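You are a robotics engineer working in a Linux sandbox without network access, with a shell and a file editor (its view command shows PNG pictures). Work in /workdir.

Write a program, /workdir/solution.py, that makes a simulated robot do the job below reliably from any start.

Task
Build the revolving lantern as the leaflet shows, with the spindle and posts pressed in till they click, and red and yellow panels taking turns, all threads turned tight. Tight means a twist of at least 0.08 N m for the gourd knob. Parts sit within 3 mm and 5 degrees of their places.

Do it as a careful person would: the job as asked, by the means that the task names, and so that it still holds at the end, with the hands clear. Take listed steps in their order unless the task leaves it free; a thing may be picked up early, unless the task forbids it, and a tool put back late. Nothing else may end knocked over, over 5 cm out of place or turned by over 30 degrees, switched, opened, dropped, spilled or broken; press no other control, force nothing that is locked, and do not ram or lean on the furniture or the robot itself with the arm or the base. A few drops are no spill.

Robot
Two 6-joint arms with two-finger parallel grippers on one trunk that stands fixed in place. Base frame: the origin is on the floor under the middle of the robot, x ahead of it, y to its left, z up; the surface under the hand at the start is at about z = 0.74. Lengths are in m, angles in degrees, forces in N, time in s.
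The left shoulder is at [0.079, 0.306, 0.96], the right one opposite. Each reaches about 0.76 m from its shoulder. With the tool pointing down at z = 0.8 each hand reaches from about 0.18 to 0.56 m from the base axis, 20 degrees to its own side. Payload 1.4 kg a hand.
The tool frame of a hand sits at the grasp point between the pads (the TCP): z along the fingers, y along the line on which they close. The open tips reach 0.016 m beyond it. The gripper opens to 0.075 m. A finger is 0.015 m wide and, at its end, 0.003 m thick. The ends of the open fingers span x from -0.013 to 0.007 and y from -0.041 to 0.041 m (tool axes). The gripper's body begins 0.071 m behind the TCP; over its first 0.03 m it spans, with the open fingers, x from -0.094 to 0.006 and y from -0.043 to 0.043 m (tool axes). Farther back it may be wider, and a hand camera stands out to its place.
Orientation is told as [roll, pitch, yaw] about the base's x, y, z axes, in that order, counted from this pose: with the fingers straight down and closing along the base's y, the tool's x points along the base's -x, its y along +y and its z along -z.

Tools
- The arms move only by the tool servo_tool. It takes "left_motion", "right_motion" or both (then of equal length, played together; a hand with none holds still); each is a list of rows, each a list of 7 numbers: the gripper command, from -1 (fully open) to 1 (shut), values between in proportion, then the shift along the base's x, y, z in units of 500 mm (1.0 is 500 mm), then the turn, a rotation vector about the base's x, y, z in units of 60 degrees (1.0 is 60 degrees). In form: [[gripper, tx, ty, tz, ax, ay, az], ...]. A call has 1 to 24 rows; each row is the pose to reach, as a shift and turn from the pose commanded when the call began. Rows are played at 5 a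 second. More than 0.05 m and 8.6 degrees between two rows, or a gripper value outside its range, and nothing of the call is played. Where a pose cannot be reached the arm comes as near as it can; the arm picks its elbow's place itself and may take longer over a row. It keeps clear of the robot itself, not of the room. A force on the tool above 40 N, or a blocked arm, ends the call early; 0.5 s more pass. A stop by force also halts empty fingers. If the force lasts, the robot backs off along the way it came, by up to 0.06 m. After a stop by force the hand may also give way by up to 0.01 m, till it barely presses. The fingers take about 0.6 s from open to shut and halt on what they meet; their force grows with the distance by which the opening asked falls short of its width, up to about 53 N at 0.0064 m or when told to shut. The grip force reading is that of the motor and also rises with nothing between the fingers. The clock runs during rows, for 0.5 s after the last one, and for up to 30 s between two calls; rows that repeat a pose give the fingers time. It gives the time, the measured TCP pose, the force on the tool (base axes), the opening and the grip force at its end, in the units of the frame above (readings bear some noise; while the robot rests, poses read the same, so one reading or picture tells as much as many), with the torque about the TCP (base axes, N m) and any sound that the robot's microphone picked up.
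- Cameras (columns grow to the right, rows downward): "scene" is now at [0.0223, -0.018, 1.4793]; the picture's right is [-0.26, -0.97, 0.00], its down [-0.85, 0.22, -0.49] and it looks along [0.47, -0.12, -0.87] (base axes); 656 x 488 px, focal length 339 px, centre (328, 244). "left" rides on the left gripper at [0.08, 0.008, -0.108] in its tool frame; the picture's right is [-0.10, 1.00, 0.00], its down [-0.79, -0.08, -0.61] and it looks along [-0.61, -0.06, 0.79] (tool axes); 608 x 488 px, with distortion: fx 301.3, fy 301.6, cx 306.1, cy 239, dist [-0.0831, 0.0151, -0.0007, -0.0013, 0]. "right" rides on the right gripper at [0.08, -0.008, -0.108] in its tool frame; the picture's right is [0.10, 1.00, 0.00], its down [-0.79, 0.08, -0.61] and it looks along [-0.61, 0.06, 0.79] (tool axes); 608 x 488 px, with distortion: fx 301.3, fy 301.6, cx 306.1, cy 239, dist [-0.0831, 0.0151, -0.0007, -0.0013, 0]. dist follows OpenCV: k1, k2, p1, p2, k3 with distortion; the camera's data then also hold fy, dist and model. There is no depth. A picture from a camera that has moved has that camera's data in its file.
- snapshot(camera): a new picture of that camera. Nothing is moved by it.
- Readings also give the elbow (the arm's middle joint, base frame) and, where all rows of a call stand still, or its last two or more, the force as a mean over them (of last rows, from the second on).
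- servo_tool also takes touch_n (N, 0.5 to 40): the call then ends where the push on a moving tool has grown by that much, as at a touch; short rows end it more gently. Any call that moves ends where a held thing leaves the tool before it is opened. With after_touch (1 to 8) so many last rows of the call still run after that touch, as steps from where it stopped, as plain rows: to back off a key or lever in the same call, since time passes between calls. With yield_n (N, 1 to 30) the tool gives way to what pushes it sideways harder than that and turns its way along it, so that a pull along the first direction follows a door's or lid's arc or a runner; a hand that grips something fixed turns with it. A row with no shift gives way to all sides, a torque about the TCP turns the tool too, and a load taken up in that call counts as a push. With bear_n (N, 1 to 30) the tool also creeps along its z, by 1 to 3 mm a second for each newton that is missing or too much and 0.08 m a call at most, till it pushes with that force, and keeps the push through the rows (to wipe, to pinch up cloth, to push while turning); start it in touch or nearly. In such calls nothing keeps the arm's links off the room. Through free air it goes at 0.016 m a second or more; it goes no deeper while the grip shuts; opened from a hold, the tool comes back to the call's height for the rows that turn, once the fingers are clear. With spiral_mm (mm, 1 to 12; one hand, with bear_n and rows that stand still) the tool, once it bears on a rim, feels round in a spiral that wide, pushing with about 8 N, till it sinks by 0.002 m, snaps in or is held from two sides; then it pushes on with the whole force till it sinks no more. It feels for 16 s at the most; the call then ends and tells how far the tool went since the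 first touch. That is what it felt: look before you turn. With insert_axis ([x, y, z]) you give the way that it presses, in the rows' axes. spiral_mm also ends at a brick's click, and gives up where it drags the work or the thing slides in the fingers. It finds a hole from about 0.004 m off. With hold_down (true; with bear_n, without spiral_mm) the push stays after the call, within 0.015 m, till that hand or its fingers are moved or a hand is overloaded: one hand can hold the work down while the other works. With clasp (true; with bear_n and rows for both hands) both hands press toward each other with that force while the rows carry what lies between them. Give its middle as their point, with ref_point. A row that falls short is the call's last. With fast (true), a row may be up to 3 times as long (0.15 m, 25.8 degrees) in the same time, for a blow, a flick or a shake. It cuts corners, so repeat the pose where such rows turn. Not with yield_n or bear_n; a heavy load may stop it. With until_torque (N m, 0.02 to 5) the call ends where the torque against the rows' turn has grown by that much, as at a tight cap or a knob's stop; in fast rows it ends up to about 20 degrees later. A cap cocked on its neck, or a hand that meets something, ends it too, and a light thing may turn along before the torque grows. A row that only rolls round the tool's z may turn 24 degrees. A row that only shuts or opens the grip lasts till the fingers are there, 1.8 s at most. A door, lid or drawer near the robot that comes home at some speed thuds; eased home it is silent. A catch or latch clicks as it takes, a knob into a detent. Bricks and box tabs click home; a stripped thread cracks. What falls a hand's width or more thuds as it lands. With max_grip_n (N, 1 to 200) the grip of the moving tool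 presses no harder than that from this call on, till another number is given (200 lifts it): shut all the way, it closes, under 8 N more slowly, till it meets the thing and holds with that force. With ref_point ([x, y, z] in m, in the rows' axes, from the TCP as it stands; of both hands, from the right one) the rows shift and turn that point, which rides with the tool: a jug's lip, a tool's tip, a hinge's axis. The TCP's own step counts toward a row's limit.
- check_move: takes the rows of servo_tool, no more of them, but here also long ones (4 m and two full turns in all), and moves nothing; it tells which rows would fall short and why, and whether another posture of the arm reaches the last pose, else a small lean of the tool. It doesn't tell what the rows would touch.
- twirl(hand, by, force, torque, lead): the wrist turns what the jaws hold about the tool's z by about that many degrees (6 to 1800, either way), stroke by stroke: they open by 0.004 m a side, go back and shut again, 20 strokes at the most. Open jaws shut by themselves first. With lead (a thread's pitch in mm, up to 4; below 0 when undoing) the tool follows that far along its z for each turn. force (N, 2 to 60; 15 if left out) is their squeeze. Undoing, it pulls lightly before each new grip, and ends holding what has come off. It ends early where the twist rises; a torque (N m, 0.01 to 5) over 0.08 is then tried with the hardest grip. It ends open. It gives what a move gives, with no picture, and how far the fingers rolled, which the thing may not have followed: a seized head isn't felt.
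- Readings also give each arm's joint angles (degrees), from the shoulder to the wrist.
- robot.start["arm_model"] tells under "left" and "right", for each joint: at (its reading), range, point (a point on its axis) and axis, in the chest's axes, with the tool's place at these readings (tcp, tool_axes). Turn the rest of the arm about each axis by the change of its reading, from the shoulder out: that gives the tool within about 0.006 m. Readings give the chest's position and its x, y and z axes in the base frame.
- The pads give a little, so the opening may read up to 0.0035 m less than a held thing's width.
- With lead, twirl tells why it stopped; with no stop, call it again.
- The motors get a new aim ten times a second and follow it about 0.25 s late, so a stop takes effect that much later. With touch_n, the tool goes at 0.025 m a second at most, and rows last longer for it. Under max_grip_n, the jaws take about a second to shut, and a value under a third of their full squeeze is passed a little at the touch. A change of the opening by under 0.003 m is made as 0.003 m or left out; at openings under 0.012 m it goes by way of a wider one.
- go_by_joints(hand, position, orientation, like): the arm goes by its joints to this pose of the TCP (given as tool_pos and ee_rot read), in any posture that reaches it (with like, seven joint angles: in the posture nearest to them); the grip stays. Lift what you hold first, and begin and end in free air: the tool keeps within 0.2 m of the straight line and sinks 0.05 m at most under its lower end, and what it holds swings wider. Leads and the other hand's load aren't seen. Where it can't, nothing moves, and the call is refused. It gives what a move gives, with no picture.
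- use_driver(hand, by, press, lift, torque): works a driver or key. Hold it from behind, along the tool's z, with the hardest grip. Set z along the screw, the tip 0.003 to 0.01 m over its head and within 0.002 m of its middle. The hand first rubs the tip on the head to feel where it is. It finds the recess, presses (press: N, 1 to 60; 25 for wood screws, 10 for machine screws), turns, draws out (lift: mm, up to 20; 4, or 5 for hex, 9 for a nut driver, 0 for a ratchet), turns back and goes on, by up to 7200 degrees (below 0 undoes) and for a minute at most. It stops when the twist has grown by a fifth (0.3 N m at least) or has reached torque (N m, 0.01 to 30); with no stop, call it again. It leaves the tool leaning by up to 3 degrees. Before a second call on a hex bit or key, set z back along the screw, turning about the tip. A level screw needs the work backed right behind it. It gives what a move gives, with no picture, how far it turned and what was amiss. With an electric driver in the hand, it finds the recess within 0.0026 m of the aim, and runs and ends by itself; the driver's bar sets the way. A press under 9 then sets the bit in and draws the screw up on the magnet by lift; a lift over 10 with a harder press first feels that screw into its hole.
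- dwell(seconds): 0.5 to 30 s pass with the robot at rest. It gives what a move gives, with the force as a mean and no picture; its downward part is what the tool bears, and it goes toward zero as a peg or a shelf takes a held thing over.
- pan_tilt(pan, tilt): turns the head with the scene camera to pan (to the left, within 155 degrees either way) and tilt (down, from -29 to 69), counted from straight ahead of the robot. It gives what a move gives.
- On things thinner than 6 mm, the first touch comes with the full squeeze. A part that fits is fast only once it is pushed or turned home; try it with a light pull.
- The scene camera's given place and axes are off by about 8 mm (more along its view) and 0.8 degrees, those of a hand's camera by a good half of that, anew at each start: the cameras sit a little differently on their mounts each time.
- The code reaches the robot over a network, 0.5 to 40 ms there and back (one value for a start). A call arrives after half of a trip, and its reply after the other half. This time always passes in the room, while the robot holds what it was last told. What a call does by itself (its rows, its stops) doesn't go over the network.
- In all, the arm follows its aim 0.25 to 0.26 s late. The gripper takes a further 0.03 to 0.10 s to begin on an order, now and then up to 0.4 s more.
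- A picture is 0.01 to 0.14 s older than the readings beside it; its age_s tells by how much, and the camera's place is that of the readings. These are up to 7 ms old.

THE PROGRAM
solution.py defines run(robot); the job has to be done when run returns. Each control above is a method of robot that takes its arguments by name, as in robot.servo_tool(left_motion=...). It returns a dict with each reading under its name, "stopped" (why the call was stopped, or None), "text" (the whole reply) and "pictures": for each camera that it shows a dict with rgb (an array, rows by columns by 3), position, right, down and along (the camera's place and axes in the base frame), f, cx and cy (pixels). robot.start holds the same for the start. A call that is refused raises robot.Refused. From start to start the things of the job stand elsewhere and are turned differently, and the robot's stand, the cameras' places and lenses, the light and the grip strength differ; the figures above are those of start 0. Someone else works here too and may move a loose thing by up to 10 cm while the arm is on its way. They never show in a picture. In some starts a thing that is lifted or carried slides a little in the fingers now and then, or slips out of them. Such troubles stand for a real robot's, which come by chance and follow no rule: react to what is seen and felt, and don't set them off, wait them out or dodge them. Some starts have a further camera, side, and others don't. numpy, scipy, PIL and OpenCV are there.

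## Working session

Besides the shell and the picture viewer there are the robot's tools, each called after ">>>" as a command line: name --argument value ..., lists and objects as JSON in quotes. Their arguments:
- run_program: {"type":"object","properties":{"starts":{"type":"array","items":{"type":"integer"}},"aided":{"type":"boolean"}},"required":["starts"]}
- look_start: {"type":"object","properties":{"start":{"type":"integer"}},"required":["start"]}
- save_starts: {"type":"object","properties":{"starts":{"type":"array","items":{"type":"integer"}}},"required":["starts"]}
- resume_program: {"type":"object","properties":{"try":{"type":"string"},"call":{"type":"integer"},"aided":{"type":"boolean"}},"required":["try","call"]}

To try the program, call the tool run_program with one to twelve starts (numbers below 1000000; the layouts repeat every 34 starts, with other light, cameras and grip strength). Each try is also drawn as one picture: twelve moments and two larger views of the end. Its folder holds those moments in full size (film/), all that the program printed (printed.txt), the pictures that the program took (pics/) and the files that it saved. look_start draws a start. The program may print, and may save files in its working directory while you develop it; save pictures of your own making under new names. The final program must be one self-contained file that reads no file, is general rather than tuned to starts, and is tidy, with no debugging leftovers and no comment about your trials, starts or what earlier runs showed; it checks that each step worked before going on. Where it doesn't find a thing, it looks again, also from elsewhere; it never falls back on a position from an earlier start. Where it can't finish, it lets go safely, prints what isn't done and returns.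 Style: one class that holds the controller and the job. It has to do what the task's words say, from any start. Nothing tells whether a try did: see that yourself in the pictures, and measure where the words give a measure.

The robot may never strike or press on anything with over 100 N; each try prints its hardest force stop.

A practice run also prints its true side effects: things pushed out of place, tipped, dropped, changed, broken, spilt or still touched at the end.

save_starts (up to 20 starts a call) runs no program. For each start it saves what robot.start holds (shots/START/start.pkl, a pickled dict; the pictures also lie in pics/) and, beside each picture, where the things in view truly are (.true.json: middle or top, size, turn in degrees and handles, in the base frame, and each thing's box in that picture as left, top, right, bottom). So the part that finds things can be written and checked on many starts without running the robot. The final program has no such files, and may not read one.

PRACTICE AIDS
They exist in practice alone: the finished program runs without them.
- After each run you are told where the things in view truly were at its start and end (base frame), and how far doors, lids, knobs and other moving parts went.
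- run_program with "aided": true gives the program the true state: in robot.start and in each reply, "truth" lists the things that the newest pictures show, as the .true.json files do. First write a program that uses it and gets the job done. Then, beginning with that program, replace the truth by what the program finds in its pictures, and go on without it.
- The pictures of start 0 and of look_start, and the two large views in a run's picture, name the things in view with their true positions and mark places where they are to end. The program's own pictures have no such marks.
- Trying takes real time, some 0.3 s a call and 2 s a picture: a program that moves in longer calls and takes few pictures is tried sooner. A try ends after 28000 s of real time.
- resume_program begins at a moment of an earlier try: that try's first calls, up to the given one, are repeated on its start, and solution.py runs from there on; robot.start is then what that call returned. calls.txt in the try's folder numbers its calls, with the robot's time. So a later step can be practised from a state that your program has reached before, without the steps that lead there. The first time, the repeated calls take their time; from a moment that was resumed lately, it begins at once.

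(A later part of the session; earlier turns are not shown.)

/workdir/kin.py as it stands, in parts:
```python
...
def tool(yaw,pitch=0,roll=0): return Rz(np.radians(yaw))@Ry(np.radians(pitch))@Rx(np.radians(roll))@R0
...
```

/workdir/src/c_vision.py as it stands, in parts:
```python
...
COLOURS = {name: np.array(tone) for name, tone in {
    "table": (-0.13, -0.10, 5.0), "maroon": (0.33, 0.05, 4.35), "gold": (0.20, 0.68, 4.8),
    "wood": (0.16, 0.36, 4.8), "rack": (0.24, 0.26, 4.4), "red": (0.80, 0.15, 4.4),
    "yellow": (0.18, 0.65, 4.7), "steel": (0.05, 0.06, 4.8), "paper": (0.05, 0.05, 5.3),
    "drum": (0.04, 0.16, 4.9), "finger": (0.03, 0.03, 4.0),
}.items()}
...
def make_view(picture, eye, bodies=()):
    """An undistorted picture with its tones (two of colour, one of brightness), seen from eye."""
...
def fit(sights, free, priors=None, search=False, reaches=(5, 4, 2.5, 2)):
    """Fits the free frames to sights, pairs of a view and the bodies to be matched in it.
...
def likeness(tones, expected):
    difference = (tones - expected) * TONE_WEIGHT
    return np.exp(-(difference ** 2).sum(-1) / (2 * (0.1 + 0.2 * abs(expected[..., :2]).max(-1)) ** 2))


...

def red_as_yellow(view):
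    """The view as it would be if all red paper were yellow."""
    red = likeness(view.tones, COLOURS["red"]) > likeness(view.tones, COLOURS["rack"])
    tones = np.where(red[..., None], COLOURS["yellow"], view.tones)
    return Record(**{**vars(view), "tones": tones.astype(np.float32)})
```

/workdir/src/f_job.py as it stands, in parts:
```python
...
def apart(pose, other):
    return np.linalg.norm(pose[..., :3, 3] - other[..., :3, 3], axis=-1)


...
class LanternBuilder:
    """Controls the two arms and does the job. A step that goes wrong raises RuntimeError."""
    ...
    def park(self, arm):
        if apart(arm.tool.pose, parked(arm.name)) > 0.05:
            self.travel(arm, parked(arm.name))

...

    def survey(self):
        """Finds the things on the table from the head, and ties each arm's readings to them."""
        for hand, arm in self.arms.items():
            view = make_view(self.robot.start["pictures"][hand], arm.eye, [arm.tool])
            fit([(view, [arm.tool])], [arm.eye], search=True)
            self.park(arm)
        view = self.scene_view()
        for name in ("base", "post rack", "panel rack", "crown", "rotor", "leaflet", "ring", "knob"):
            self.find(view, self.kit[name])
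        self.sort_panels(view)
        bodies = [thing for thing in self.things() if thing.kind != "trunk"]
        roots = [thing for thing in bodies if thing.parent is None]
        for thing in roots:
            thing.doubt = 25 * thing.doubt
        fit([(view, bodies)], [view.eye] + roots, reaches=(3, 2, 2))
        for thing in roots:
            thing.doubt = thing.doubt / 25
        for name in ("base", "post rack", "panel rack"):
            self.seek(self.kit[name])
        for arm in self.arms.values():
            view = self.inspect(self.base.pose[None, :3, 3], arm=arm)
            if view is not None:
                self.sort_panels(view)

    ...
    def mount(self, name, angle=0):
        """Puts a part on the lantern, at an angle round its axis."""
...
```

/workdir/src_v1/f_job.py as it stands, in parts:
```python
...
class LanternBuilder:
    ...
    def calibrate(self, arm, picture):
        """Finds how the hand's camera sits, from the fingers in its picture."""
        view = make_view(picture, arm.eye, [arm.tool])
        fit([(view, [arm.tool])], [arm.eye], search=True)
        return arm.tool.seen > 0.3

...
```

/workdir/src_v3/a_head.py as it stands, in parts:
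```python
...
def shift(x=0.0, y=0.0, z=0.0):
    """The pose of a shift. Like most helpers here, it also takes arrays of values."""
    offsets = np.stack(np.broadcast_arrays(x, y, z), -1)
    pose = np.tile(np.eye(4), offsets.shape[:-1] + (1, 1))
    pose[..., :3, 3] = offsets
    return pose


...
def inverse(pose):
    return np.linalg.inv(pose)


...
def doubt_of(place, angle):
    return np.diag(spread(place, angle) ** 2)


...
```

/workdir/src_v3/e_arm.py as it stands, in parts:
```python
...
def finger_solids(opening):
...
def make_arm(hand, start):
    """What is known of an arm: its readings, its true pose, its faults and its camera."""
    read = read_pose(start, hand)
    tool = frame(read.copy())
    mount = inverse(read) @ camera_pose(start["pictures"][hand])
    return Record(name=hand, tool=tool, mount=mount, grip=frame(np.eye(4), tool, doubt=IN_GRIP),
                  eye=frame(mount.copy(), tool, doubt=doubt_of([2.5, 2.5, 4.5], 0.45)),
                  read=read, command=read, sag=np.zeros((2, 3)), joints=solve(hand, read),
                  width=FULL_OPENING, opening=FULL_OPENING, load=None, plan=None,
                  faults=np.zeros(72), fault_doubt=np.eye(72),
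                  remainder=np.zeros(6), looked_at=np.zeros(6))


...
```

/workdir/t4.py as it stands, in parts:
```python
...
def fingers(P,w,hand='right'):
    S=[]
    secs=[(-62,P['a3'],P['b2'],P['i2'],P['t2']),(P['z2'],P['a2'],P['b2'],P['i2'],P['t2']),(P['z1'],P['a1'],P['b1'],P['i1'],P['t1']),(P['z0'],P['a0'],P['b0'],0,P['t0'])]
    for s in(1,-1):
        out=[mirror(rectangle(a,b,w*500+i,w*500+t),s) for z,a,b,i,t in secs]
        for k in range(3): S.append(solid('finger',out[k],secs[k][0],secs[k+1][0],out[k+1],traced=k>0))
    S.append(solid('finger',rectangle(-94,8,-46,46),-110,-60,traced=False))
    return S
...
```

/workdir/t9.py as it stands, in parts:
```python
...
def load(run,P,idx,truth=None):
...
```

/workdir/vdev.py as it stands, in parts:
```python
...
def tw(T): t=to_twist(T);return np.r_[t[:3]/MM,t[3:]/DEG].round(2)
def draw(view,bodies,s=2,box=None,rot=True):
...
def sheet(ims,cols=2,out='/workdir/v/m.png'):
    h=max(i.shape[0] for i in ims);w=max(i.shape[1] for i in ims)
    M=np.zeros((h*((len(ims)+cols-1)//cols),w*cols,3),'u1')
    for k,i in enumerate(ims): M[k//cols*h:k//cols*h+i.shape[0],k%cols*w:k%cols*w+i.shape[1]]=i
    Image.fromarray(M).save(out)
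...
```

View /workdir/v/m.png

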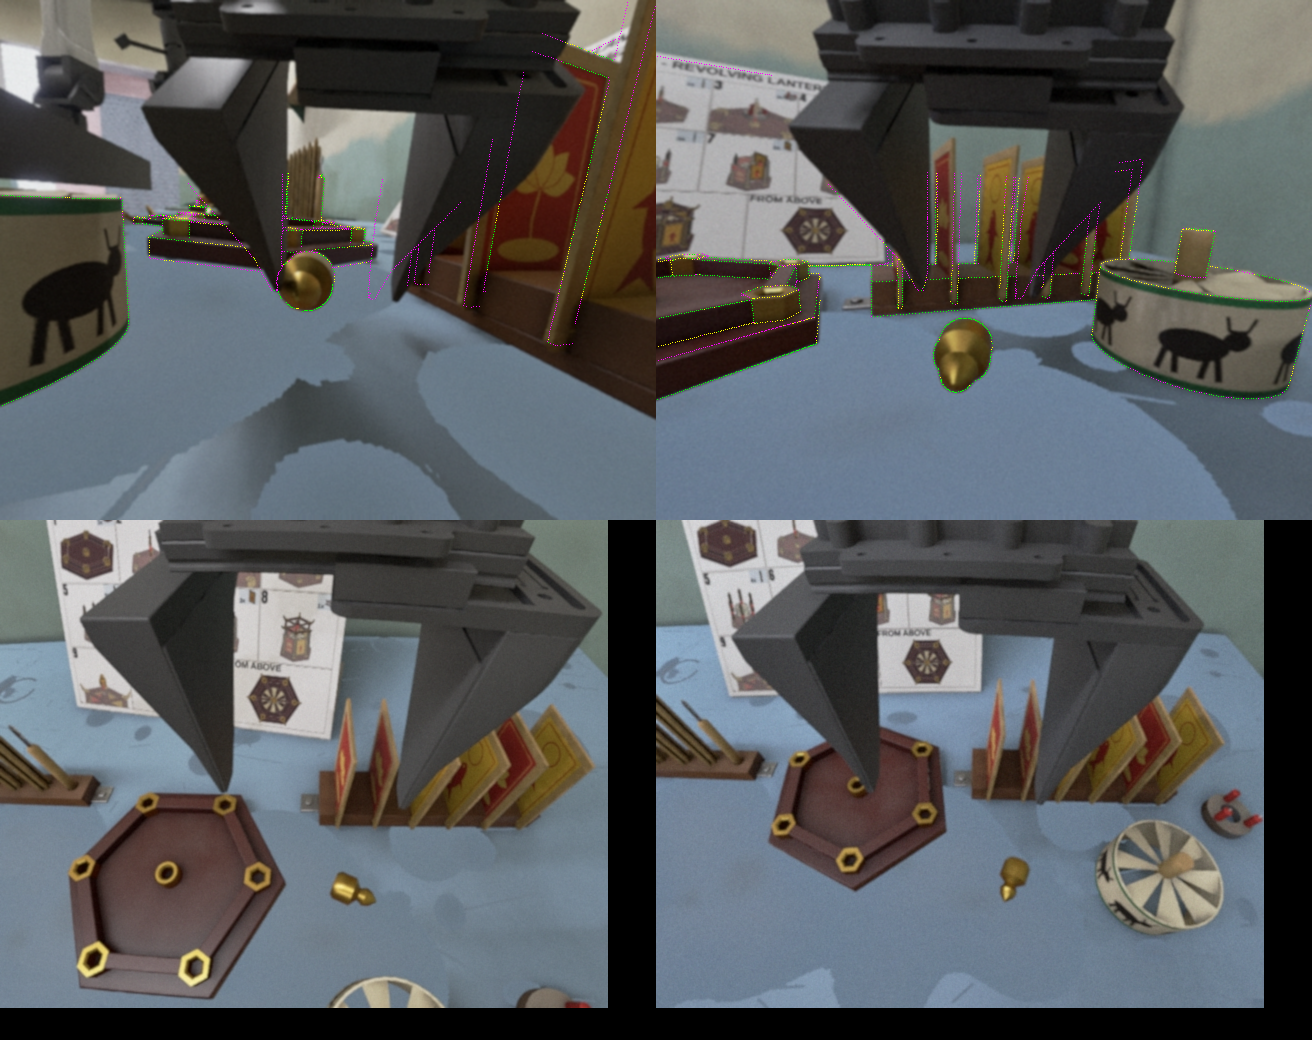

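```bash
cd /workdir && ls runs/025_start240/pics | head -12 | tr '\n' ' '; cat runs/025_start240/pics/000_right.json | head -c 600; echo; cat > t38.py <<'E'
from show import *
def pics():
    for S in list(range(34))+list(range(1001,1021)):
        yield S,pickle.load(open('shots/%d/start.pkl'%S,'rb'))
if __name__=='__main__':
  for S,st in pics():
    o='%4d'%S;bad=False
    for h in SIDE:
        a=make_arm(h,st);a.tool.solids=finger_solids(st[h+'_gripper_width']);v=make_view(st['pictures'][h],a.eye,[a.tool])
        fit([(v,[a.tool])],[a.eye],search=True);r0=(a.tool.seen,tw(inverse(a.mount)@a.eye.pose)[:3]);R=[]
        for z in(-12,-6,0,6,12):
            a.eye.pose=a.mount@shift(z=z*MM);a.eye.doubt=doubt_of([3,3,3],.45)
            fit([(v,[a.tool])],[a.eye],search=True);a.eye.doubt=doubt_of([3,3,7],.45);fit([(v,[a.tool])],[a.eye],[a.mount]);R.append((a.tool.seen,tw(inverse(a.mount)@a.eye.pose)[:3]))
        R.sort(key=lambda r:-r[0]);o+=' | %.2f %s -> %.2f %s'%(r0[0],r0[1].round(1),R[0][0],R[0][1].round(1));bad|=abs(r0[1]-R[0][1]).max()>1.5 or R[0][0]<.6
    if bad: print(o)
E
python3 t38.py
```

```text
000_left.json 000_left.png 000_right.json 000_right.png 000_scene.json 000_scene.png 003_scene.json 003_scene.png 006_left.json 006_left.png 010_right.json 010_right.png {"position": [0.2676, -0.1961, 1.0709], "right": [-0.0953, 0.9955, 0.0065], "down": [0.7884, 0.0715, 0.6109], "along": [0.6076, 0.0633, -0.7917], "f": 301.3, "cx": 306.1, "cy": 239.0, "fy": 301.6, "dist": [-0.0831, 0.0151, -0.0007, -0.0013, 0], "model": "radial", "age_s": 0.055}
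   1 | 0.58 [-4.6 -1.4 -3.5] -> 0.66 [-3.  -2.3  4.4] | 0.72 [-2.4  0.1 -5.2] -> 0.72 [-2.4  0.2 -5.2]
   2 | 0.68 [ 3.  -2.7  2.6] -> 0.72 [ 3.1 -2.8  2.6] | 0.48 [-3.2  0.2 -0. ] -> 0.51 [-1.5 -0.8  8.5]
   3 | 0.59 [-1.1 -3.5  1.5] -> 0.57 [-1.  -3.6  1.6] | 0.77 [ 0.8  0.2 -2. ] -> 0.79 [ 0.8  0.2 -2. ]
   6 | 0.71 [1.4 3.9 7.6] -> 0.70 [1.6 3.9 7.7] | 0.42 [-0.6  3.3 -6.1] -> 0.42 [-0.6  3.5 -6.3]
  13 | 0.59 [ 0.9 -2.6 -4.9] -> 0.61 [ 1.  -2.7 -5. ] | 0.47 [1.5 1.1 1. ] -> 0.45 [1.6 1.2 0.9]
  16 | 0.76 [2.4 3.4 4.4] -> 0.75 [2.6 3.5 4.3] | 0.44 [ 0.7 -0.7  1.4] -> 0.44 [ 0.7 -0.7  1.4]
  17 | 0.76 [-1.5  1.3  2.2] -> 0.76 [-1.5  1.3  2.2] | 0.50 [-1.4  1.9  2.2] -> 0.50 [-1.5  2.1  2.2]
  20 | 0.62 [-1.8  2.5  0.8] -> 0.65 [-2.   2.5  0.5] | 0.57 [-0.1 -2.9 -5.3] -> 0.57 [-0.1 -3.  -5.3]
  23 | 0.68 [-1.5  0.8  0.9] -> 0.69 [-1.6  0.8  0.9] | 0.56 [-0.   1.9  2.4] -> 0.57 [-0.   1.9  2.5]
  28 | 0.70 [-2.5 -4.2  1.1] -> 0.71 [-2.8 -4.5  1.3] | 0.52 [-0.3 -0.2 -6.7] -> 0.56 [-0.4 -0.2 -6.8]
  29 | 0.71 [-1.3 -6.9 -6.2] -> 0.71 [-1.3 -7.  -6.2] | 0.52 [-1.9 -3.5  8.8] -> 0.53 [-2.  -3.6  8.9]
  33 | 0.59 [-2.5 -1.2  5.7] -> 0.73 [-2.6 -3.   9.9] | 0.75 [-0.4  2.2 -2.7] -> 0.75 [-0.4  2.3 -2.7]
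1001 | 0.56 [-2.2  0.2  8. ] -> 0.57 [-2.1  0.2  8.2] | 0.75 [-4.2 -1.2 10.7] -> 0.75 [-4.2 -1.3 10.8]
1006 | 0.54 [-1.3  5.3  3.3] -> 0.68 [ 1.7  3.2 16.5] | 0.51 [0.4 1.  7.7] -> 0.51 [0.4 1.  7.7]
1008 | 0.75 [-1.9  2.7 -1.9] -> 0.76 [-2.1  2.8 -2. ] | 0.28 [0.6 2.  6.5] -> 0.46 [ 0.3 -1.8 15.4]
1011 | 0.58 [ 0.3 -0.4 -2.6] -> 0.59 [ 0.2 -0.2 -2.7] | 0.68 [-0.5 -5.6  0.1] -> 0.68 [-0.5 -5.8  0.2]
1013 | 0.56 [-1.  -5.1  2.7] -> 0.57 [-1.1 -5.3  2.8] | 0.48 [1.4 2.4 4.1] -> 0.47 [1.6 2.4 4.2]
1014 | 0.64 [0.2 5.1 5.2] -> 0.65 [0.2 5.2 5.3] | 0.48 [ 0.3 -1.6 -2.5] -> 0.51 [ 0.4 -1.6 -2.5]
1015 | 0.62 [ 1.9 -2.2 -1.2] -> 0.62 [ 2.  -2.2 -1.2] | 0.38 [ 0.1  5.  -5.1] -> 0.38 [1.5 4.2 1.2]
1017 | 0.69 [-2.7 -2.9  6.4] -> 0.70 [-3.  -3.2  6.5] | 0.45 [-4.3 -1.2  1.1] -> 0.47 [-4.6 -1.3  1.1]
1018 | 0.66 [ 3.  -2.4 -3.8] -> 0.68 [ 3.2 -2.4 -3.8] | 0.40 [-7.2  6.4 -2.1] -> 0.64 [-2.9  4.  17.1]
```

```bash
cd /workdir && cat > t39.py <<'E'
from t38 import *
def bare(view):
    share=likeness(view.tones,COLOURS['finger'])[...,None]
    share=np.sqrt(share)
    return Record(**{**vars(view),'tones':(COLOURS['table']+share*(COLOURS['finger']-COLOURS['table'])).astype(np.float32)})
def cal(a,views):
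    R=[]
    for k,z in enumerate((-16,-8,0,8,16)):
        a.eye.pose=a.mount@shift(z=z*MM);a.eye.doubt=doubt_of([3,3,3],.45);S=[(v,[a.tool]) for v in views]
        fit(S,[a.eye],search=True);a.eye.doubt=doubt_of([3,3,7],.45);fit(S,[a.eye],[a.mount]);R.append((a.tool.seen,a.eye.pose))
    R.sort(key=lambda r:-r[0]);a.eye.pose=R[0][1];t=[tw(inverse(a.mount)@r[1])[:3] for r in R]
    return R[0][0],t[0],max([r[0] for r,x in zip(R,t) if abs(x-t[0]).max()>2]+[0])
if __name__=='__main__':
  ims=[];out=[]
  for S,st in pics():
    for h in SIDE:
        a=make_arm(h,st);a.tool.solids=finger_solids(st[h+'_gripper_width']);v=make_view(st['pictures'][h],a.eye,[a.tool])
        r0=cal(a,[v]);r1=cal(a,[bare(v)]);out.append((r0[0],r0[2],r1[0],r1[2]))
        if abs(r0[1]-r1[1]).max()>1.5 or r1[0]<.55 or r1[0]-r1[2]<.08:
            print(S,h,'%.2f %s %.2f'%r0,'| %.2f %s %.2f'%r1);ims.append(draw(v,[a.tool],1,(60,230,600,520)))
  print(np.percentile(out,[5,50,95],axis=0));sheet(ims[:12],3)
E
python3 t39.py
```

```text
1015 right 0.40 [ 0.18  5.35 -5.5 ] 0.39 | 0.95 [1.39 3.88 1.32] 0.00
[[0.475 0.    0.936 0.   ]
 [0.697 0.405 0.964 0.   ]
 [0.847 0.549 0.991 0.491]]
```

View /workdir/v/m.png

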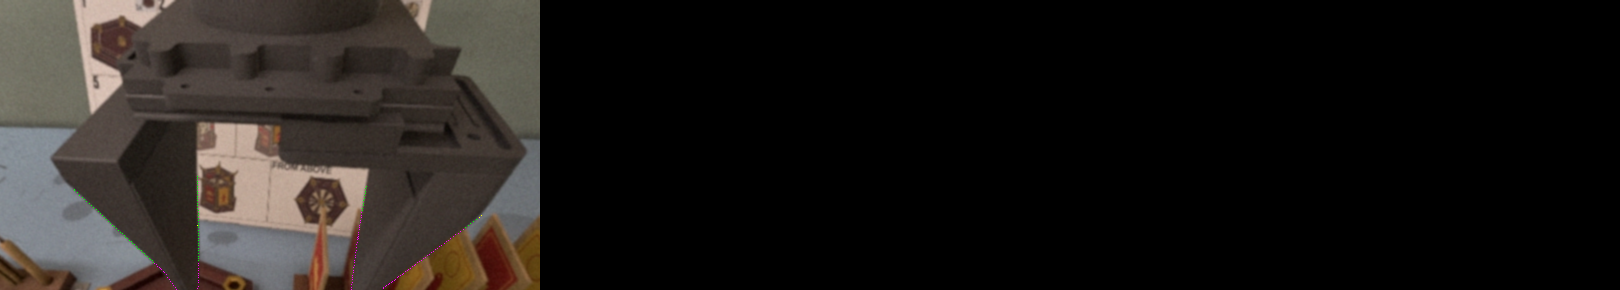

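```bash
cd /workdir && python3 - <<'E'
p='src/f_job.py';s=open(p).read()
def rep(a,b,n=1):
    global s
    assert s.count(a)==n,(a,s.count(a));s=s.replace(a,b)
rep('''    def survey(self):
        """Finds the things on the table from the head, and ties each arm's readings to them."""
        for hand, arm in self.arms.items():
            view = make_view(self.robot.start["pictures"][hand], arm.eye, [arm.tool])
            fit([(view, [arm.tool])], [arm.eye], search=True)
            self.park(arm)
''','''    def calibrate(self, arm):
        """Finds where the hand's camera truly sits, from how it sees the fingers before two backgrounds."""
        self.park(arm)
        views = [make_view(reply["pictures"][arm.name], arm.eye, [arm.tool])
                 for reply in (self.robot.start, self.robot.snapshot(camera=arm.name))]
        sights, fits = [(fingers_only(view), [arm.tool]) for view in views], []
        for depth in (-16, -8, 0, 8, 16):
            arm.eye.pose = arm.mount @ shift(z=depth * MM)
            fit(sights, [arm.eye], search=True)
            fit(sights, [arm.eye], [arm.mount])
            fits.append((arm.tool.seen, arm.eye.pose))
        seen, arm.eye.pose = max(fits, key=lambda entry: entry[0])
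        if seen < 0.4:
            raise RuntimeError(f"the {arm.name} camera does not make out its fingers")

    def survey(self):
        """Finds the things on the table from the head, and ties each arm's readings to them."""
        for arm in self.arms.values():
            self.calibrate(arm)
''')
open(p,'w').write(s)
p='src/e_arm.py';s=open(p).read()
rep('doubt_of([2.5, 2.5, 4.5], 0.45)','doubt_of([3, 3, 6], 0.45)')
open(p,'w').write(s)
p='src/c_vision.py';s=open(p).read()
s+='''

def fingers_only(view):
    """The view as it would be with nothing but the table behind the fingers."""
    share = np.sqrt(likeness(view.tones, COLOURS["finger"]))[..., None]
    return retoned(view, share * COLOURS["finger"] + (1 - share) * COLOURS["table"])
'''
rep('''def red_as_yellow(view):''','''def retoned(view, tones):
    return Record(**{**vars(view), "tones": tones.astype(np.float32)})


def red_as_yellow(view):''')
rep('''    tones = np.where(red[..., None], COLOURS["yellow"], view.tones)
    return Record(**{**vars(view), "tones": tones.astype(np.float32)})
''','''    return retoned(view, np.where(red[..., None], COLOURS["yellow"], view.tones))
''')
open(p,'w').write(s)
E
cat > t40.py <<'E'
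from show import *
def pic(f):
    p=json.load(open(f+'.json'));p['rgb']=np.array(Image.open(f+'.png').convert('RGB'));return p
for r in sorted(glob.glob('/workdir/runs/02[345]*')):
    d=pickle.load(open(glob.glob(r+'/mark_survey*')[0],'rb'))['state'];b=LanternBuilder.__new__(LanternBuilder);vars(b).update(d);b.park=lambda a:0;o=r[-3:]
    for h,a in b.arms.items():
        F=sorted(glob.glob(r+'/pics/*%s.json'%h));old=a.eye.pose;a.eye.doubt=doubt_of([3,3,6],.45);a.tool.solids=finger_solids(.075)
        b.robot=Record(start={'pictures':{h:pic(F[0][:-5])}},snapshot=lambda camera:{'pictures':{h:pic(F[1][:-5])}})
        b.calibrate(a);fit([(fingers_only(make_view(pic(F[0][:-5]),a.eye,[a.tool])),[a.tool])],[a.eye],[a.mount],reaches=(2,))
        o+=' %.2f %s chg %.1f'%(a.tool.seen,tw(inverse(a.mount)@a.eye.pose)[:3].round(1),1000*apart(old,a.eye.pose))
    print(o)
E
python3 t40.py
```

```text
102 0.99 [ 0.3  6.3 -3. ] chg 0.2 0.95 [-3.1 -3.7  3.3] chg 0.4
132 0.97 [-3.8  2.1 -5.3] chg 0.3 0.98 [ 4.8 -0.6  2.2] chg 0.3
205 0.97 [ 0.1  2.7 -5.8] chg 0.3 0.98 [ 0.2 -0.1 -0.7] chg 0.2
213 0.96 [-4.3 -1.6  2.4] chg 0.6 0.98 [ 0.1 -6.   0.1] chg 0.1
216 0.96 [ 0.4 -2.5 -1.6] chg 0.2 0.94 [ 0.8  0.9 11.1] chg 0.3
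228 0.97 [ 2.6 -2.9 -3.2] chg 0.1 0.97 [1.  5.4 4. ] chg 0.1
240 0.96 [-4.9  1.6 -2.2] chg 0.3 0.96 [ 4.4 -3.7 13.1] chg 26.9
241 0.92 [-3.2  0.2 -1.2] chg 0.3 0.99 [  0.3   0.5 -11.2] chg 0.3
242 0.95 [-0.6 -2.8 -5. ] chg 0.4 0.93 [-2.4 -2.7  5.7] chg 18.3
244 0.97 [  0.3  -3.2 -12.6] chg 0.2 0.94 [ 1.1  0.8 -2.8] chg 0.2
245 0.93 [1.4 3.9 4. ] chg 0.4 0.96 [-7.2  1.9 -5.4] chg 0.4
248 0.97 [ 4.2 -4.1  8.9] chg 0.2 0.96 [4.  2.8 2.5] chg 0.1
252 0.97 [ 0.4 -3.3 -9. ] chg 0.2 0.96 [ 3.3 -2.   6.7] chg 0.1
255 0.90 [0.4 3.7 6.9] chg 0.1 0.94 [ 0.9  2.  -2.7] chg 0.1
259 0.94 [-0.1  2.1  7.5] chg 0.5 0.98 [-2.8 -1.4  8. ] chg 0.2
261 0.95 [ 2.  -4.5  1.7] chg 0.3 0.97 [ 0.6 -2.7  2.8] chg 0.7
264 0.94 [5.2 1.8 4.8] chg 0.4 0.95 [-2.6  4.   6.2] chg 0.4
270 0.93 [-0.5  1.3  2.2] chg 0.1 0.99 [-3.1  2.4  9.2] chg 0.3
```

```bash
cd /workdir && grep -n "MARK\|TROUBLE\|SLID" runs/025_start259/log.txt | cut -c1-130 | head -24; awk '/MARK post 3/{f=1} f{print} /TROUBLE the base is nowhere/{if(f)exit}' runs/025_start259/log.txt | cut -c1-200 | head -60
```

```text
16:=== MARK survey call 8 t 19.6
68:=== MARK clear_site call 44 t 57.1
126:=== MARK spindle call 93 t 103.5
193:=== MARK ring call 143 t 160.5
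222:=== MARK rotor call 170 t 185.0
255:=== MARK post 1 call 201 t 213.2
288:=== MARK post 2 call 232 t 241.7
318:=== MARK post 3 call 260 t 267.0
350:TROUBLE the post 4 does not seem to sit right ['mount']
351:=== MARK trouble call 290 t 294.1
369:TROUBLE the base is not where it was ['mount', 'enter', 'confirm']
370:=== MARK trouble call 306 t 313.0
398:TROUBLE the base is nowhere to be seen ['mount', 'seek', 'scan']
399:=== MARK trouble call 325 t 356.0
429:TROUBLE the base is nowhere to be seen ['mount', 'seek', 'scan']
430:=== MARK trouble call 345 t 395.2
458:TROUBLE the base is nowhere to be seen ['mount', 'seek', 'scan']
459:=== MARK trouble call 364 t 433.5
489:TROUBLE the base is nowhere to be seen ['mount', 'seek', 'scan']
490:=== MARK trouble call 384 t 473.3
491:=== MARK post 4 call 384 t 473.3
508:TROUBLE the post 4 does not go home ['put_back', 'lower']
509:=== MARK trouble call 400 t 488.5
514:SLID post 4 [ 1.24 -0.13 -0.92 -0.22 -0.94 -0.02]
=== MARK post 3 call 260 t 267.0
PLAN post 4 1 0.0s cost 1.0 left [522.1  324.2  872.83 -10.46 -18.15 -59.34] [207.57 -18.62 885.36  -7.29 -19.17 -41.19]
  #261 t270.7  l 14rows g30 d[141.9 387.6  -3.6] r[  2.   -4.5 -18.2] -> [515.2 321.5 929.8] F[4.0, 1.8, -0.3] M[0.05, 0.03, 0.02] w30.2  
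LOOK #262 left 0.22s tool[ 0.36 -0.1   0.15  0.08  0.03  0.01]  all 0.74 base:0.84/321(2.0) crown:0.91/328(0.5) postrack:0.77/194(1.6) panelrack:0.88/16(0.8) knob:0.86/28(0.9) post4:0.60/135(1.6)
  #263 t271.6  l 1rows g30 d[ 1.9 -0.6 -4.5] r[ 0.2 -0.3 -0.1] -> [517.4 320.7 929.3] F[-0.8, -0.8, 0.0] M[0.0, 0.02, 0.03] w30.2  
  #264 t272.4  l 1rows g30 d[-0.1  0.  -2.2] r[0.2 0.1 0.1] -> [517.4 320.1 927. ] F[2.0, -0.4, 0.1] M[0.02, 0.04, 0.0] w30.2  
  #265 t273.5  l 3rows g30 d[  0.    0.7 -46.4] r[0.2 0.1 0.1] -> [518.  320.9 886.6] F[1.1, 0.5, 2.2] M[0.03, 0.01, -0.03] w30.2  
LOOK #266 left 0.23s tool[-0.33 -0.03 -0.33  0.01 -0.03  0.03]  all 0.75 base:0.80/311(0.3) crown:0.93/420(0.6) postrack:0.90/223(0.8) knob:0.89/36(0.7) post4:0.64/165(0.9)
  #267 t274.4  l 1rows g30 d[-0.9  1.  -8.3] r[0.1 0.6 0.5] -> [516.8 322.6 876. ] F[0.3, 0.3, 0.8] M[0.01, 0.02, -0.01] w30.2  
  #268 t275.4  l 1rows g0 d[0. 0. 0.] r[0. 0. 0.] -> [517.  322.5 876. ] F[0.8, 0.9, 0.8] M[-0.02, 0.07, 0.0] w17.1  
  #269 t276.5  l 3rows g0 d[ 0.1 -0.  29.8] r[ 0.1 -0.  -0.1] -> [515.2 321.9 898.4] F[0.9, 0.5, -2.2] M[0.0, -0.03, -0.02] w17.1  
  #270 t277.9  r 4rows g75 d[-48.1 -38.8  92.5] r[-4.   2.2 -2.3] -> [ 239.3 -253.3  983.8] F[0.7, 1.1, -0.7] M[0.02, -0.01, 0.01] w74.5  
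  #271 t281.6  l 16rows g0 d[-325.8 -355.5   20.6] r[-1.7  3.9 17.8] -> [189.1 -35.9 928.2] F[-0.3, -0.2, 0.8] M[-0.02, 0.03, -0.01] w17.1  
LOOK #273 left 0.46s tool[-0.89 -0.46 -0.27  0.01  0.01 -0.05] grip[ 1.61 -0.12  0.02 -0.07 -0.44  0.07] all 0.63 base:0.70/797(2.4) crown:0.69/89(1.2) postrack:0.91/35(1.5) panelrack:0.68/146(2.0) kn
  #274 t282.8  l 1rows g0 d[  3.3   3.  -13.9] r[ 0.1  0.3 -0.2] -> [194.3 -33.1 913.4] F[-0.7, -0.4, 0.7] M[0.05, -0.01, 0.04] w17.1  
LOOK #276 left 0.45s tool[-0.13 -0.23 -0.35  0.02  0.07  0.04] grip[-0.41 -0.05 -0.77 -0.09  0.14  0.03] all 0.64 base:0.69/846(0.3) crown:0.69/87(0.6) postrack:0.89/36(0.3) panelrack:0.71/141(0.4) kn
  #277 t284.0  l 1rows g0 d[-1.3  1.7 -7.6] r[-0.2  0.2 -0.1] -> [193.2 -29.4 904.5] F[0.2, -1.0, 0.2] M[0.06, 0.05, 0.05] w17.1  
  #278 t284.7  l 1rows g0 d[-0.4 -1.4  0.6] r[-0.4  0.2 -0.1] -> [192.3 -30.5 904.3] F[0.8, -3.1, 0.0] M[0.07, 0.02, -0.05] w17.1  
  #279 t285.4  l 1rows g0 d[ 0.3 -0.5  0.7] r[-0.  -0.1  0.3] -> [192.7 -30.5 903.7] F[0.7, -1.7, 0.2] M[0.03, 0.03, -0.08] w17.1  
  #280 t286.1  l 1rows g0 d[-0.  -0.5  1.2] r[-0.  -0.1 -0. ] -> [192.4 -30.4 904. ] F[0.0, -0.1, -0.5] M[0.05, 0.02, -0.03] w17.1  
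  #281 t287.5  l 4rows g0 d[  0.1  -0.6 -12. ] r[ 0.  -0.1 -0. ] -> [192.6 -31.3 894.1] F[-0.2, 2.6, -0.3] M[0.01, 0.01, -0.01] w17.1  
rel post 4 [-0.37 -0.33  6.06 -0.09  0.14  0.03] seen 0.59
  #282 t288.4  l 2rows g0 d[-0.1 -0.  -8.2] r[ 0.  0. -0.] -> [192.2 -31.7 889.7] F[-0.6, 1.1, 3.5] M[0.15, 0.06, -0.04] w17.1  
  #283 t289.7  l 4rows g0 d[-11.7  29.2 -22.8] r[ 7.7  3.1 -0.1] -> [191.8 -30.9 888.4] F[0.8, -1.5, 10.9] M[-0.01, 0.01, 0.02] w17.1  
  #284 t290.6  l 2rows g0 d[-4.2 10.3 -9.5] r[ 2.6  1.  -0. ] -> [191.8 -30.4 887.8] F[0.5, -0.5, 14.3] M[0.0, 0.05, -0.02] w17.1  
  #285 t291.3  l 2rows g0 d[-4.2 10.5 -8.2] r[ 2.6  1.  -0. ] -> [191.9 -30.2 887.8] F[-0.3, -0.2, 14.0] M[0.0, 0.04, -0.02] w17.1  {'left hand out of reach, approached as far as the arm can': "row 1 
rel post 4 [-1.27  2.1  -0.19  0.44  0.42  0.05] seen 0.59
  #286 t292.0  l 1rows g0 d[ 0.7 -1.   0.2] r[-0.3 -0.5 -0. ] -> [191.7 -29.9 886.9] F[-2.6, 2.8, 11.8] M[-0.11, -0.13, 0.07] w17.1  {'heard': 'snap'}
  #287 t293.2  l 1rows g30 d[0. 0. 0.] r[0. 0. 0.] -> [181.9 -12.5 863.5] F[0.0, -1.1, 1.3] M[-0.03, -0.08, -0.02] w30.2  
  #288 t294.1  l 2rows g30 d[-10.3  18.7  30.6] r[ 5.3  2.8 -0.2] -> [166.8  23.8 882.9] F[0.3, -0.4, -1.2] M[-0.04, 0.02, -0.03] w30.2  
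LOOK #290 left 0.34s tool[-0.22 -0.04 -0.44 -0.03 -0.06  0.01]  all 0.64 base:0.70/638(2.8) crown:0.71/106(0.6) postrack:0.94/129(0.8) panelrack:0.64/138(0.4) post4:0.67/171(6.1)
released post 4 [-0.29  0.43  0.56  0.23 -0.08 -0.74] seen 0.67
TROUBLE the post 4 does not seem to sit right ['mount']
=== MARK trouble call 290 t 294.1
  #291 t295.4  l 2rows g30 d[-2.8  7.2 28. ] r[ 1.9  0.7 -0. ] -> [165.   30.1 912.7] F[-1.2, 1.6, -1.4] M[-0.03, -0.07, -0.01] w30.2  
  #292 t299.1  l 16rows g30 d[ 22.6 508.3  90.8] r[-10.5   4.6  86.9] -> [ 186.3  538.6 1001.3] F[0.4, 1.2, 0.8] M[0.02, 0.01, 0.04] w30.2  
  #293 t301.0  r 7rows g75 d[-79.  215.5   5.7] r[-15.6   5.9   6.4] -> [159.6 -40.2 990.4] F[0.0, -0.7, 0.6] M[-0.02, 0.03, 0.04] w74.5  
LOOK #294 right 0.20s tool[-0.32 -0.1  -0.68 -0.09  0.1   0.05]  all 0.75 base:0.82/270(0.4) crown:0.84/240(0.6) postrack:0.98/60(0.3) post4:0.68/119(0.4)
PLAN post 4 1 0.0s cost 0.0 right [209.86 -18.62 885.68  13.51 -17.46  75.16] [209.72 -17.49 885.33  13.16 -16.99  75.05]
  #295 t302.4  r 3rows g30 d[ 34.   33.4 -41.9] r[ 2.3 -0.9  0.6] -> [193.7  -6.8 949.7] F[0.1, 0.1, 0.4] M[0.01, 0.02, 0.03] w30.2  
LOOK #296 right 0.19s tool[ 0.1   0.2   0.73  0.    0.03 -0.06]  all 0.81 base:0.71/190(0.3) crown:0.86/229(0.7) postrack:0.97/110(1.3) post4:0.73/147(0.7)
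  #297 t303.3  r 1rows g30 d[ 0.8  0.9 -6.5] r[-0.4  0.6 -0.6] -> [195.   -5.9 942.9] F[0.1, 1.8, 0.1] M[-0.02, 0.01, -0.03] w30.2  
  #298 t304.4  r 3rows g30 d[ -1.1   0.4 -46.7] r[ 0.3 -0.1 -0.1] -> [193.7  -3.6 897.3] F[0.4, 0.8, -0.7] M[-0.01, 0.02, 0.0] w30.2  
LOOK #299 right 0.29s tool[ 0.38 -0.31  0.43  0.05 -0.05  0.06]  all 0.68 base:0.61/275(1.1) crown:0.81/163(1.4) postrack:0.96/72(1.2) post4:0.70/171(0.8)
  #300 t305.4  r 1rows g30 d[-0.2  0.1 -3.3] r[-0.6  0.   0.6] -> [193.9  -3.4 893.2] F[0.1, -2.7, 0.7] M[-0.05, 0.0, 0.01] w30.2  
  #301 t306.3  r 1rows g0 d[0. 0. 0.] r[0. 0. 0.] -> [193.5  -3.7 892.7] F[-1.2, -0.9, 0.4] M[0.0, 0.0, -0.02] w17.1  
  #302 t307.4  r 3rows g0 d[ 0.2 -0.2 24.9] r[-0.4 -0.   0. ] -> [186.4  -9.3 902.8] F[0.4, 0.1, -6.3] M[0.27, 0.32, 0.04] w17.1  
  #303 t312.1  l 20rows g75 d[ 128.4 -404.5 -134.1] r[  -0.9  -54.1 -134.7] -> [314.1 136.5 870.1] F[0.7, -0.4, 0.6] M[-0.01, -0.03, 0.01] w74.8  
  #304 t313.0  r 2rows g0 d[ 5.6  4.3 18.4] r[ 1.5 -2.1  0.1] -> [184.7 -11.3 917.4] F[0.5, -0.6, -7.5] M[0.23, 0.53, -0.01] w17.1  
LOOK #306 right 0.48s tool[ 0.34  0.4   0.28 -0.17  0.1  -0.05] grip[-0.22  0.12  0.31 -0.42  0.51  0.17] all 0.30 base:0.09/726(2.2) crown:0.82/178(2.3) postrack:0.78/108(4.2) panelrack:0.75/36(1.9) 
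FIND base False 1.6s seen 0.18/361 [298.96 -37.77 740.08  -0.03  -0.06 -15.51]
TROUBLE the base is not where it was ['mount', 'enter', 'confirm']
=== MARK trouble call 306 t 313.0
  #307 t319.5  l 20rows g75 d[-127.3  402.   135. ] r[  6.   50.6 135.2] -> [ 189.7  535.8 1005.4] F[-0.1, 0.0, -0.5] M[-0.01, -0.03, 0.02] w74.8  
  #308 t323.4  r 17rows g0 d[  -5.2 -534.3   86.4] r[   1.    14.9 -120.4] -> [ 199.7 -529.4 1010.4] F[0.7, -2.7, -5.4] M[0.24, -0.46, 0.03] w17.1  
FIND base False 0.6s seen 0.13/86 [298.96 -37.77 740.08  -0.03  -0.06 -15.51]
  #310 t328.2  l 17rows g75 d[  70.9 -560.8 -118.1] r[   8.7   -2.8 -113.2] -> [260.6 -27.1 885. ] F[-2.0, 4.1, -1.6] M[-0.07, 0.03, -0.03] w74.8  
LOOK #311 left 0.11s tool[ 0.  0.  0.  0. -0.  0.]  all 0.07 
FIND base False 1.3s seen 0.02/165 [298.96 -37.77 740.08  -0.03  -0.06 -15.51]
  #312 t331.9  l 8rows g75 d[ 127.4 -211.9   63.1] r[-41.  -11.2  -1.4] -> [ 385.8 -232.7  951.7] F[-1.6, 1.5, -0.2] M[0.0, -0.02, 0.02] w74.8  
```

```bash
cd /workdir && grep -h "out of reach\|'stopped'" runs/02[345]*/log.txt | grep -v "until_torque" | cut -c1-700 | head; grep -B12 -A14 -m1 TROUBLE runs/025_start244/log.txt | cut -c1-170
```

```text
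  #577 t636.1  r 24rows g0 d[-45.5  10.7   2.4] r[-52.6 -66.  -55.6] -> [ 256.9 -533.7  803.3] F[0.9, 0.0, 3.4] M[0.09, 0.04, -0.01] w0.0  {'stopped': 'stopped in row 24 (right hand): the held thing left the tool; the commanded pose is now the measured one', 'heard': 'thud', 'stopped in row 24 (right hand)': 'the held thing left the tool; the commanded pose is now the measured one'}
  #13 t30.2  r 1rows g48 d[-18.4   6.7  -6.3] r[-0.8  0.3 -1.2] -> [ 319.7 -293.2  813.4] F[0.5, 1.7, 2.7] M[-0.01, 0.05, -0.04] w48.1  {'right hand out of reach, approached as far as the arm can': "row 1 (row 1: the arm would meet the robot's body; short by 0.009 m and 1.0 degrees)"}
  #14 t30.9  r 1rows g48 d[-8.7  3.2 -3.1] r[-0.6 -0.  -0.3] -> [ 319.8 -292.9  813.4] F[1.4, 0.8, -0.2] M[-0.04, 0.04, 0.0] w48.1  {'right hand out of reach, approached as far as the arm can': "row 1 (row 1: the arm would meet the robot's body; short by 0.009 m and 1.0 degrees)"}
  #15 t31.6  r 2rows g48 d[ -9.    3.  -30.6] r[-0.5  0.2 -0.4] -> [ 319.5 -292.2  812.1] F[-0.1, -0.7, -0.2] M[0.02, 0.02, 0.02] w48.1  {'right hand out of reach, approached as far as the arm can': "row 1 (row 1: the arm would meet the robot's body; short by 0.013 m and 0.0 degrees)"}
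  #17 t32.6  r 1rows g48 d[ -9.5   5.  -32.2] r[-0.6  0.5 -0.6] -> [ 319.5 -292.3  812.1] F[-0.7, 0.0, 0.7] M[0.01, -0.02, -0.01] w48.1  {'right hand out of reach, approached as far as the arm can': "row 1 (row 1: the arm would meet the robot's body; short by 0.033 m and 1.0 degrees)"}
  #18 t33.4  r 1rows g48 d[ -9.5   5.1 -32.2] r[-0.6  0.5 -0.6] -> [ 319.5 -292.3  812. ] F[0.3, -1.0, 0.8] M[0.0, 0.02, 0.03] w48.1  {'right hand out of reach, approached as far as the arm can': "row 1 (row 1: the arm would meet the robot's body; short by 0.033 m and 1.0 degrees)"}
  #19 t34.1  r 1rows g48 d[ -9.5   5.1 -32.1] r[-0.6  0.5 -0.6] -> [ 319.5 -292.3  812. ] F[0.2, -0.2, 0.6] M[-0.05, 0.01, 0.0] w48.1  {'right hand out of reach, approached as far as the arm can': "row 1 (row 1: the arm would meet the robot's body; short by 0.036 m and 1.0 degrees)"}
  #216 t229.2  l 2rows g0 d[-3.8  9.9 -8.6] r[ 2.5  1.  -0. ] -> [195.7 -47.7 889.1] F[0.1, -1.0, 16.0] M[-0.02, -0.02, 0.03] w17.2  {'left hand out of reach, approached as far as the arm can': "row 1 (row 1: the arm would meet the robot's body; short by 0.004 m and 1.0 degrees)"}
  #453 t456.0  l 18rows g75 d[-118.7  313.8  -11.3] r[ 25.   56.9 118.4] -> [ 261.8  454.7 1000.4] F[-0.6, -0.7, -0.1] M[0.03, 0.0, 0.0] w75.0  {'left hand out of reach, approached as far as the arm can': 'row 13 (row 13: joint 4 at its end (1 is at the shoulder); short by 0.02 m and 8.0 degrees)'}
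  #285 t291.3  l 2rows g0 d[-4.2 10.5 -8.2] r[ 2.6  1.  -0. ] -> [191.9 -30.2 887.8] F[-0.3, -0.2, 14.0] M[0.0, 0.04, -0.02] w17.1  {'left hand out of reach, approached as far as the arm can': "row 1 (row 1: the arm would meet the robot's body; short by 0.007 m and 1.0 degrees)"}
  #208 t221.7  l 1rows g0 d[-1.2  1.5 -3.7] r[-0.4 -0.1 -0.1] -> [196.4 -49.4 906. ] F[-0.1, -0.6, 0.0] M[0.01, 0.03, 0.02] w17.2  
  #209 t222.5  l 1rows g0 d[-0.2  0.1  1.4] r[-0.3 -0.1 -0.1] -> [196.2 -49.1 906. ] F[0.4, -0.9, -0.5] M[0.01, -0.08, 0.02] w17.2  
  #210 t223.2  l 1rows g0 d[-0.1 -0.1  1.4] r[-0.3 -0.  -0.2] -> [195.9 -49.7 908.1] F[0.1, -0.7, -0.2] M[-0.04, -0.01, -0.03] w17.2  
  #211 t223.9  l 1rows g0 d[ 0.2  0.4 -0.3] r[0.3 0.1 0.3] -> [196.  -49.7 908.1] F[0.4, -1.0, -1.2] M[0.02, 0.01, 0.0] w17.2  
  #212 t225.3  l 4rows g0 d[ -0.2   0.2 -13.2] r[0.3 0.1 0.3] -> [195.7 -49.  898.2] F[-0.2, 1.2, -0.4] M[0.02, -0.02, -0.03] w17.2  
rel post 4 [-0.64 -0.37  7.65 -0.36  0.26  0.26] seen 0.63
  #213 t226.2  l 2rows g0 d[-0.2 -0.1 -8.1] r[ 0.  0. -0.] -> [195.7 -49.2 890.8] F[0.7, -1.5, 1.5] M[0.03, 0.02, 0.04] w17.2  
  #214 t227.6  l 4rows g0 d[-10.5  27.3 -25.5] r[ 7.4  2.9 -0.1] -> [195.5 -48.  889.6] F[0.3, 0.4, 9.8] M[-0.07, 0.02, 0.02] w17.2  
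  #215 t228.5  l 2rows g0 d[-3.8  9.7 -9.9] r[ 2.5  1.  -0. ] -> [195.4 -48.  889.2] F[-0.5, -0.2, 14.6] M[-0.03, -0.05, 0.03] w17.2  
  #216 t229.2  l 2rows g0 d[-3.8  9.9 -8.6] r[ 2.5  1.  -0. ] -> [195.7 -47.7 889.1] F[0.1, -1.0, 16.0] M[-0.02, -0.02, 0.03] w17.2  {'left hand out of reach, approached 
rel post 4 [ 0.11  2.23 -1.55  0.18  0.14  0.01] seen 0.63
  #217 t229.9  l 1rows g0 d[ 0.1 -1.8  1.6] r[-0.1 -0.2 -0. ] -> [194.8 -48.1 889.1] F[-0.4, 1.1, 13.4] M[-0.04, -0.09, -0.01] w17.2  
TROUBLE the post 4 does not click in ['mount', 'press']
=== MARK trouble call 217 t 229.9
  #218 t230.9  l 2rows g0 d[-0.3  2.  33.3] r[ 0.3  0.2 -0.1] -> [188.7 -34.1 894. ] F[-1.2, 0.6, -0.1] M[-0.31, -0.11, -0.04] w17.2  
  #219 t231.8  l 2rows g0 d[-0.7  3.2 28.9] r[0.7 0.4 0. ] -> [178.   -5.4 911.2] F[-1.2, 3.8, -1.8] M[-0.04, 0.04, -0.04] w17.2  
  #220 t233.1  r 3rows g75 d[-28.5   0.6  63.2] r[-4.   0.8 -8. ] -> [ 204.3 -234.9  969.6] F[0.0, 0.1, -0.4] M[0.03, -0.02, 0.0] w74.5  
  #221 t234.2  l 3rows g0 d[ 16.1 -38.    6.9] r[-9.9 -4.7 -0.1] -> [195.4 -44.  919.9] F[2.0, -4.3, 0.1] M[0.07, 0.01, -0.05] w17.2  
SLID post 4 [  0.16  -0.32   5.6   -0.35 -16.1    0.16]
LOOK #223 left 0.48s tool[-0.02  0.68  0.8   0.02  0.06 -0.09] grip[  1.31  -0.52   4.01  -0.38 -15.44   0.17] all 0.71 base:0.72/827(3.7) crown:0.80/93(0.9) postrack:0.9
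  #224 t236.1  l 4rows g0 d[ 1.   3.9 -2.8] r[10.3  9.9 -4. ] -> [196.7 -39.3 919.1] F[-2.2, 5.0, -0.3] M[-0.03, -0.03, 0.0] w17.2  
SLID post 4 [-0.05  0.51 -5.04  1.33 -1.89 -0.53]
LOOK #226 left 0.48s tool[-0.51 -0.42 -0.25 -0.01 -0.09  0.08] grip[-0.17  0.68 -5.52  1.43 -1.98 -0.55] all 0.78 base:0.78/769(0.8) crown:0.89/271(1.1) postrack:0.94/161
  #227 t237.3  l 1rows g0 d[  0.8  -3.2 -10.2] r[2.1 1.1 0.9] -> [196.9 -42.2 908.8] F[-3.1, 6.0, -1.3] M[-0.08, -0.05, -0.01] w17.2  
  #228 t238.2  l 1rows g0 d[ 0.5 -0.7 -0.1] r[-0.2 -0.1  0.5] -> [196.9 -44.4 909.3] F[2.0, -4.0, 1.6] M[0.01, 0.07, -0.02] w17.2  
  #229 t238.9  l 1rows g0 d[ 0.5  1.  -0.5] r[ 0.1 -0.   0.2] -> [198.1 -43.9 908.8] F[-0.1, -0.2, 0.8] M[0.03, 0.04, 0.02] w17.2  
  #230 t239.6  l 1rows g0 d[-0.5  0.6 -0.1] r[ 0.2 -0.1  0.1] -> [197.5 -41.8 907.5] F[-0.3, 0.2, 0.0] M[-0.03, -0.01, -0.02] w17.2  
```

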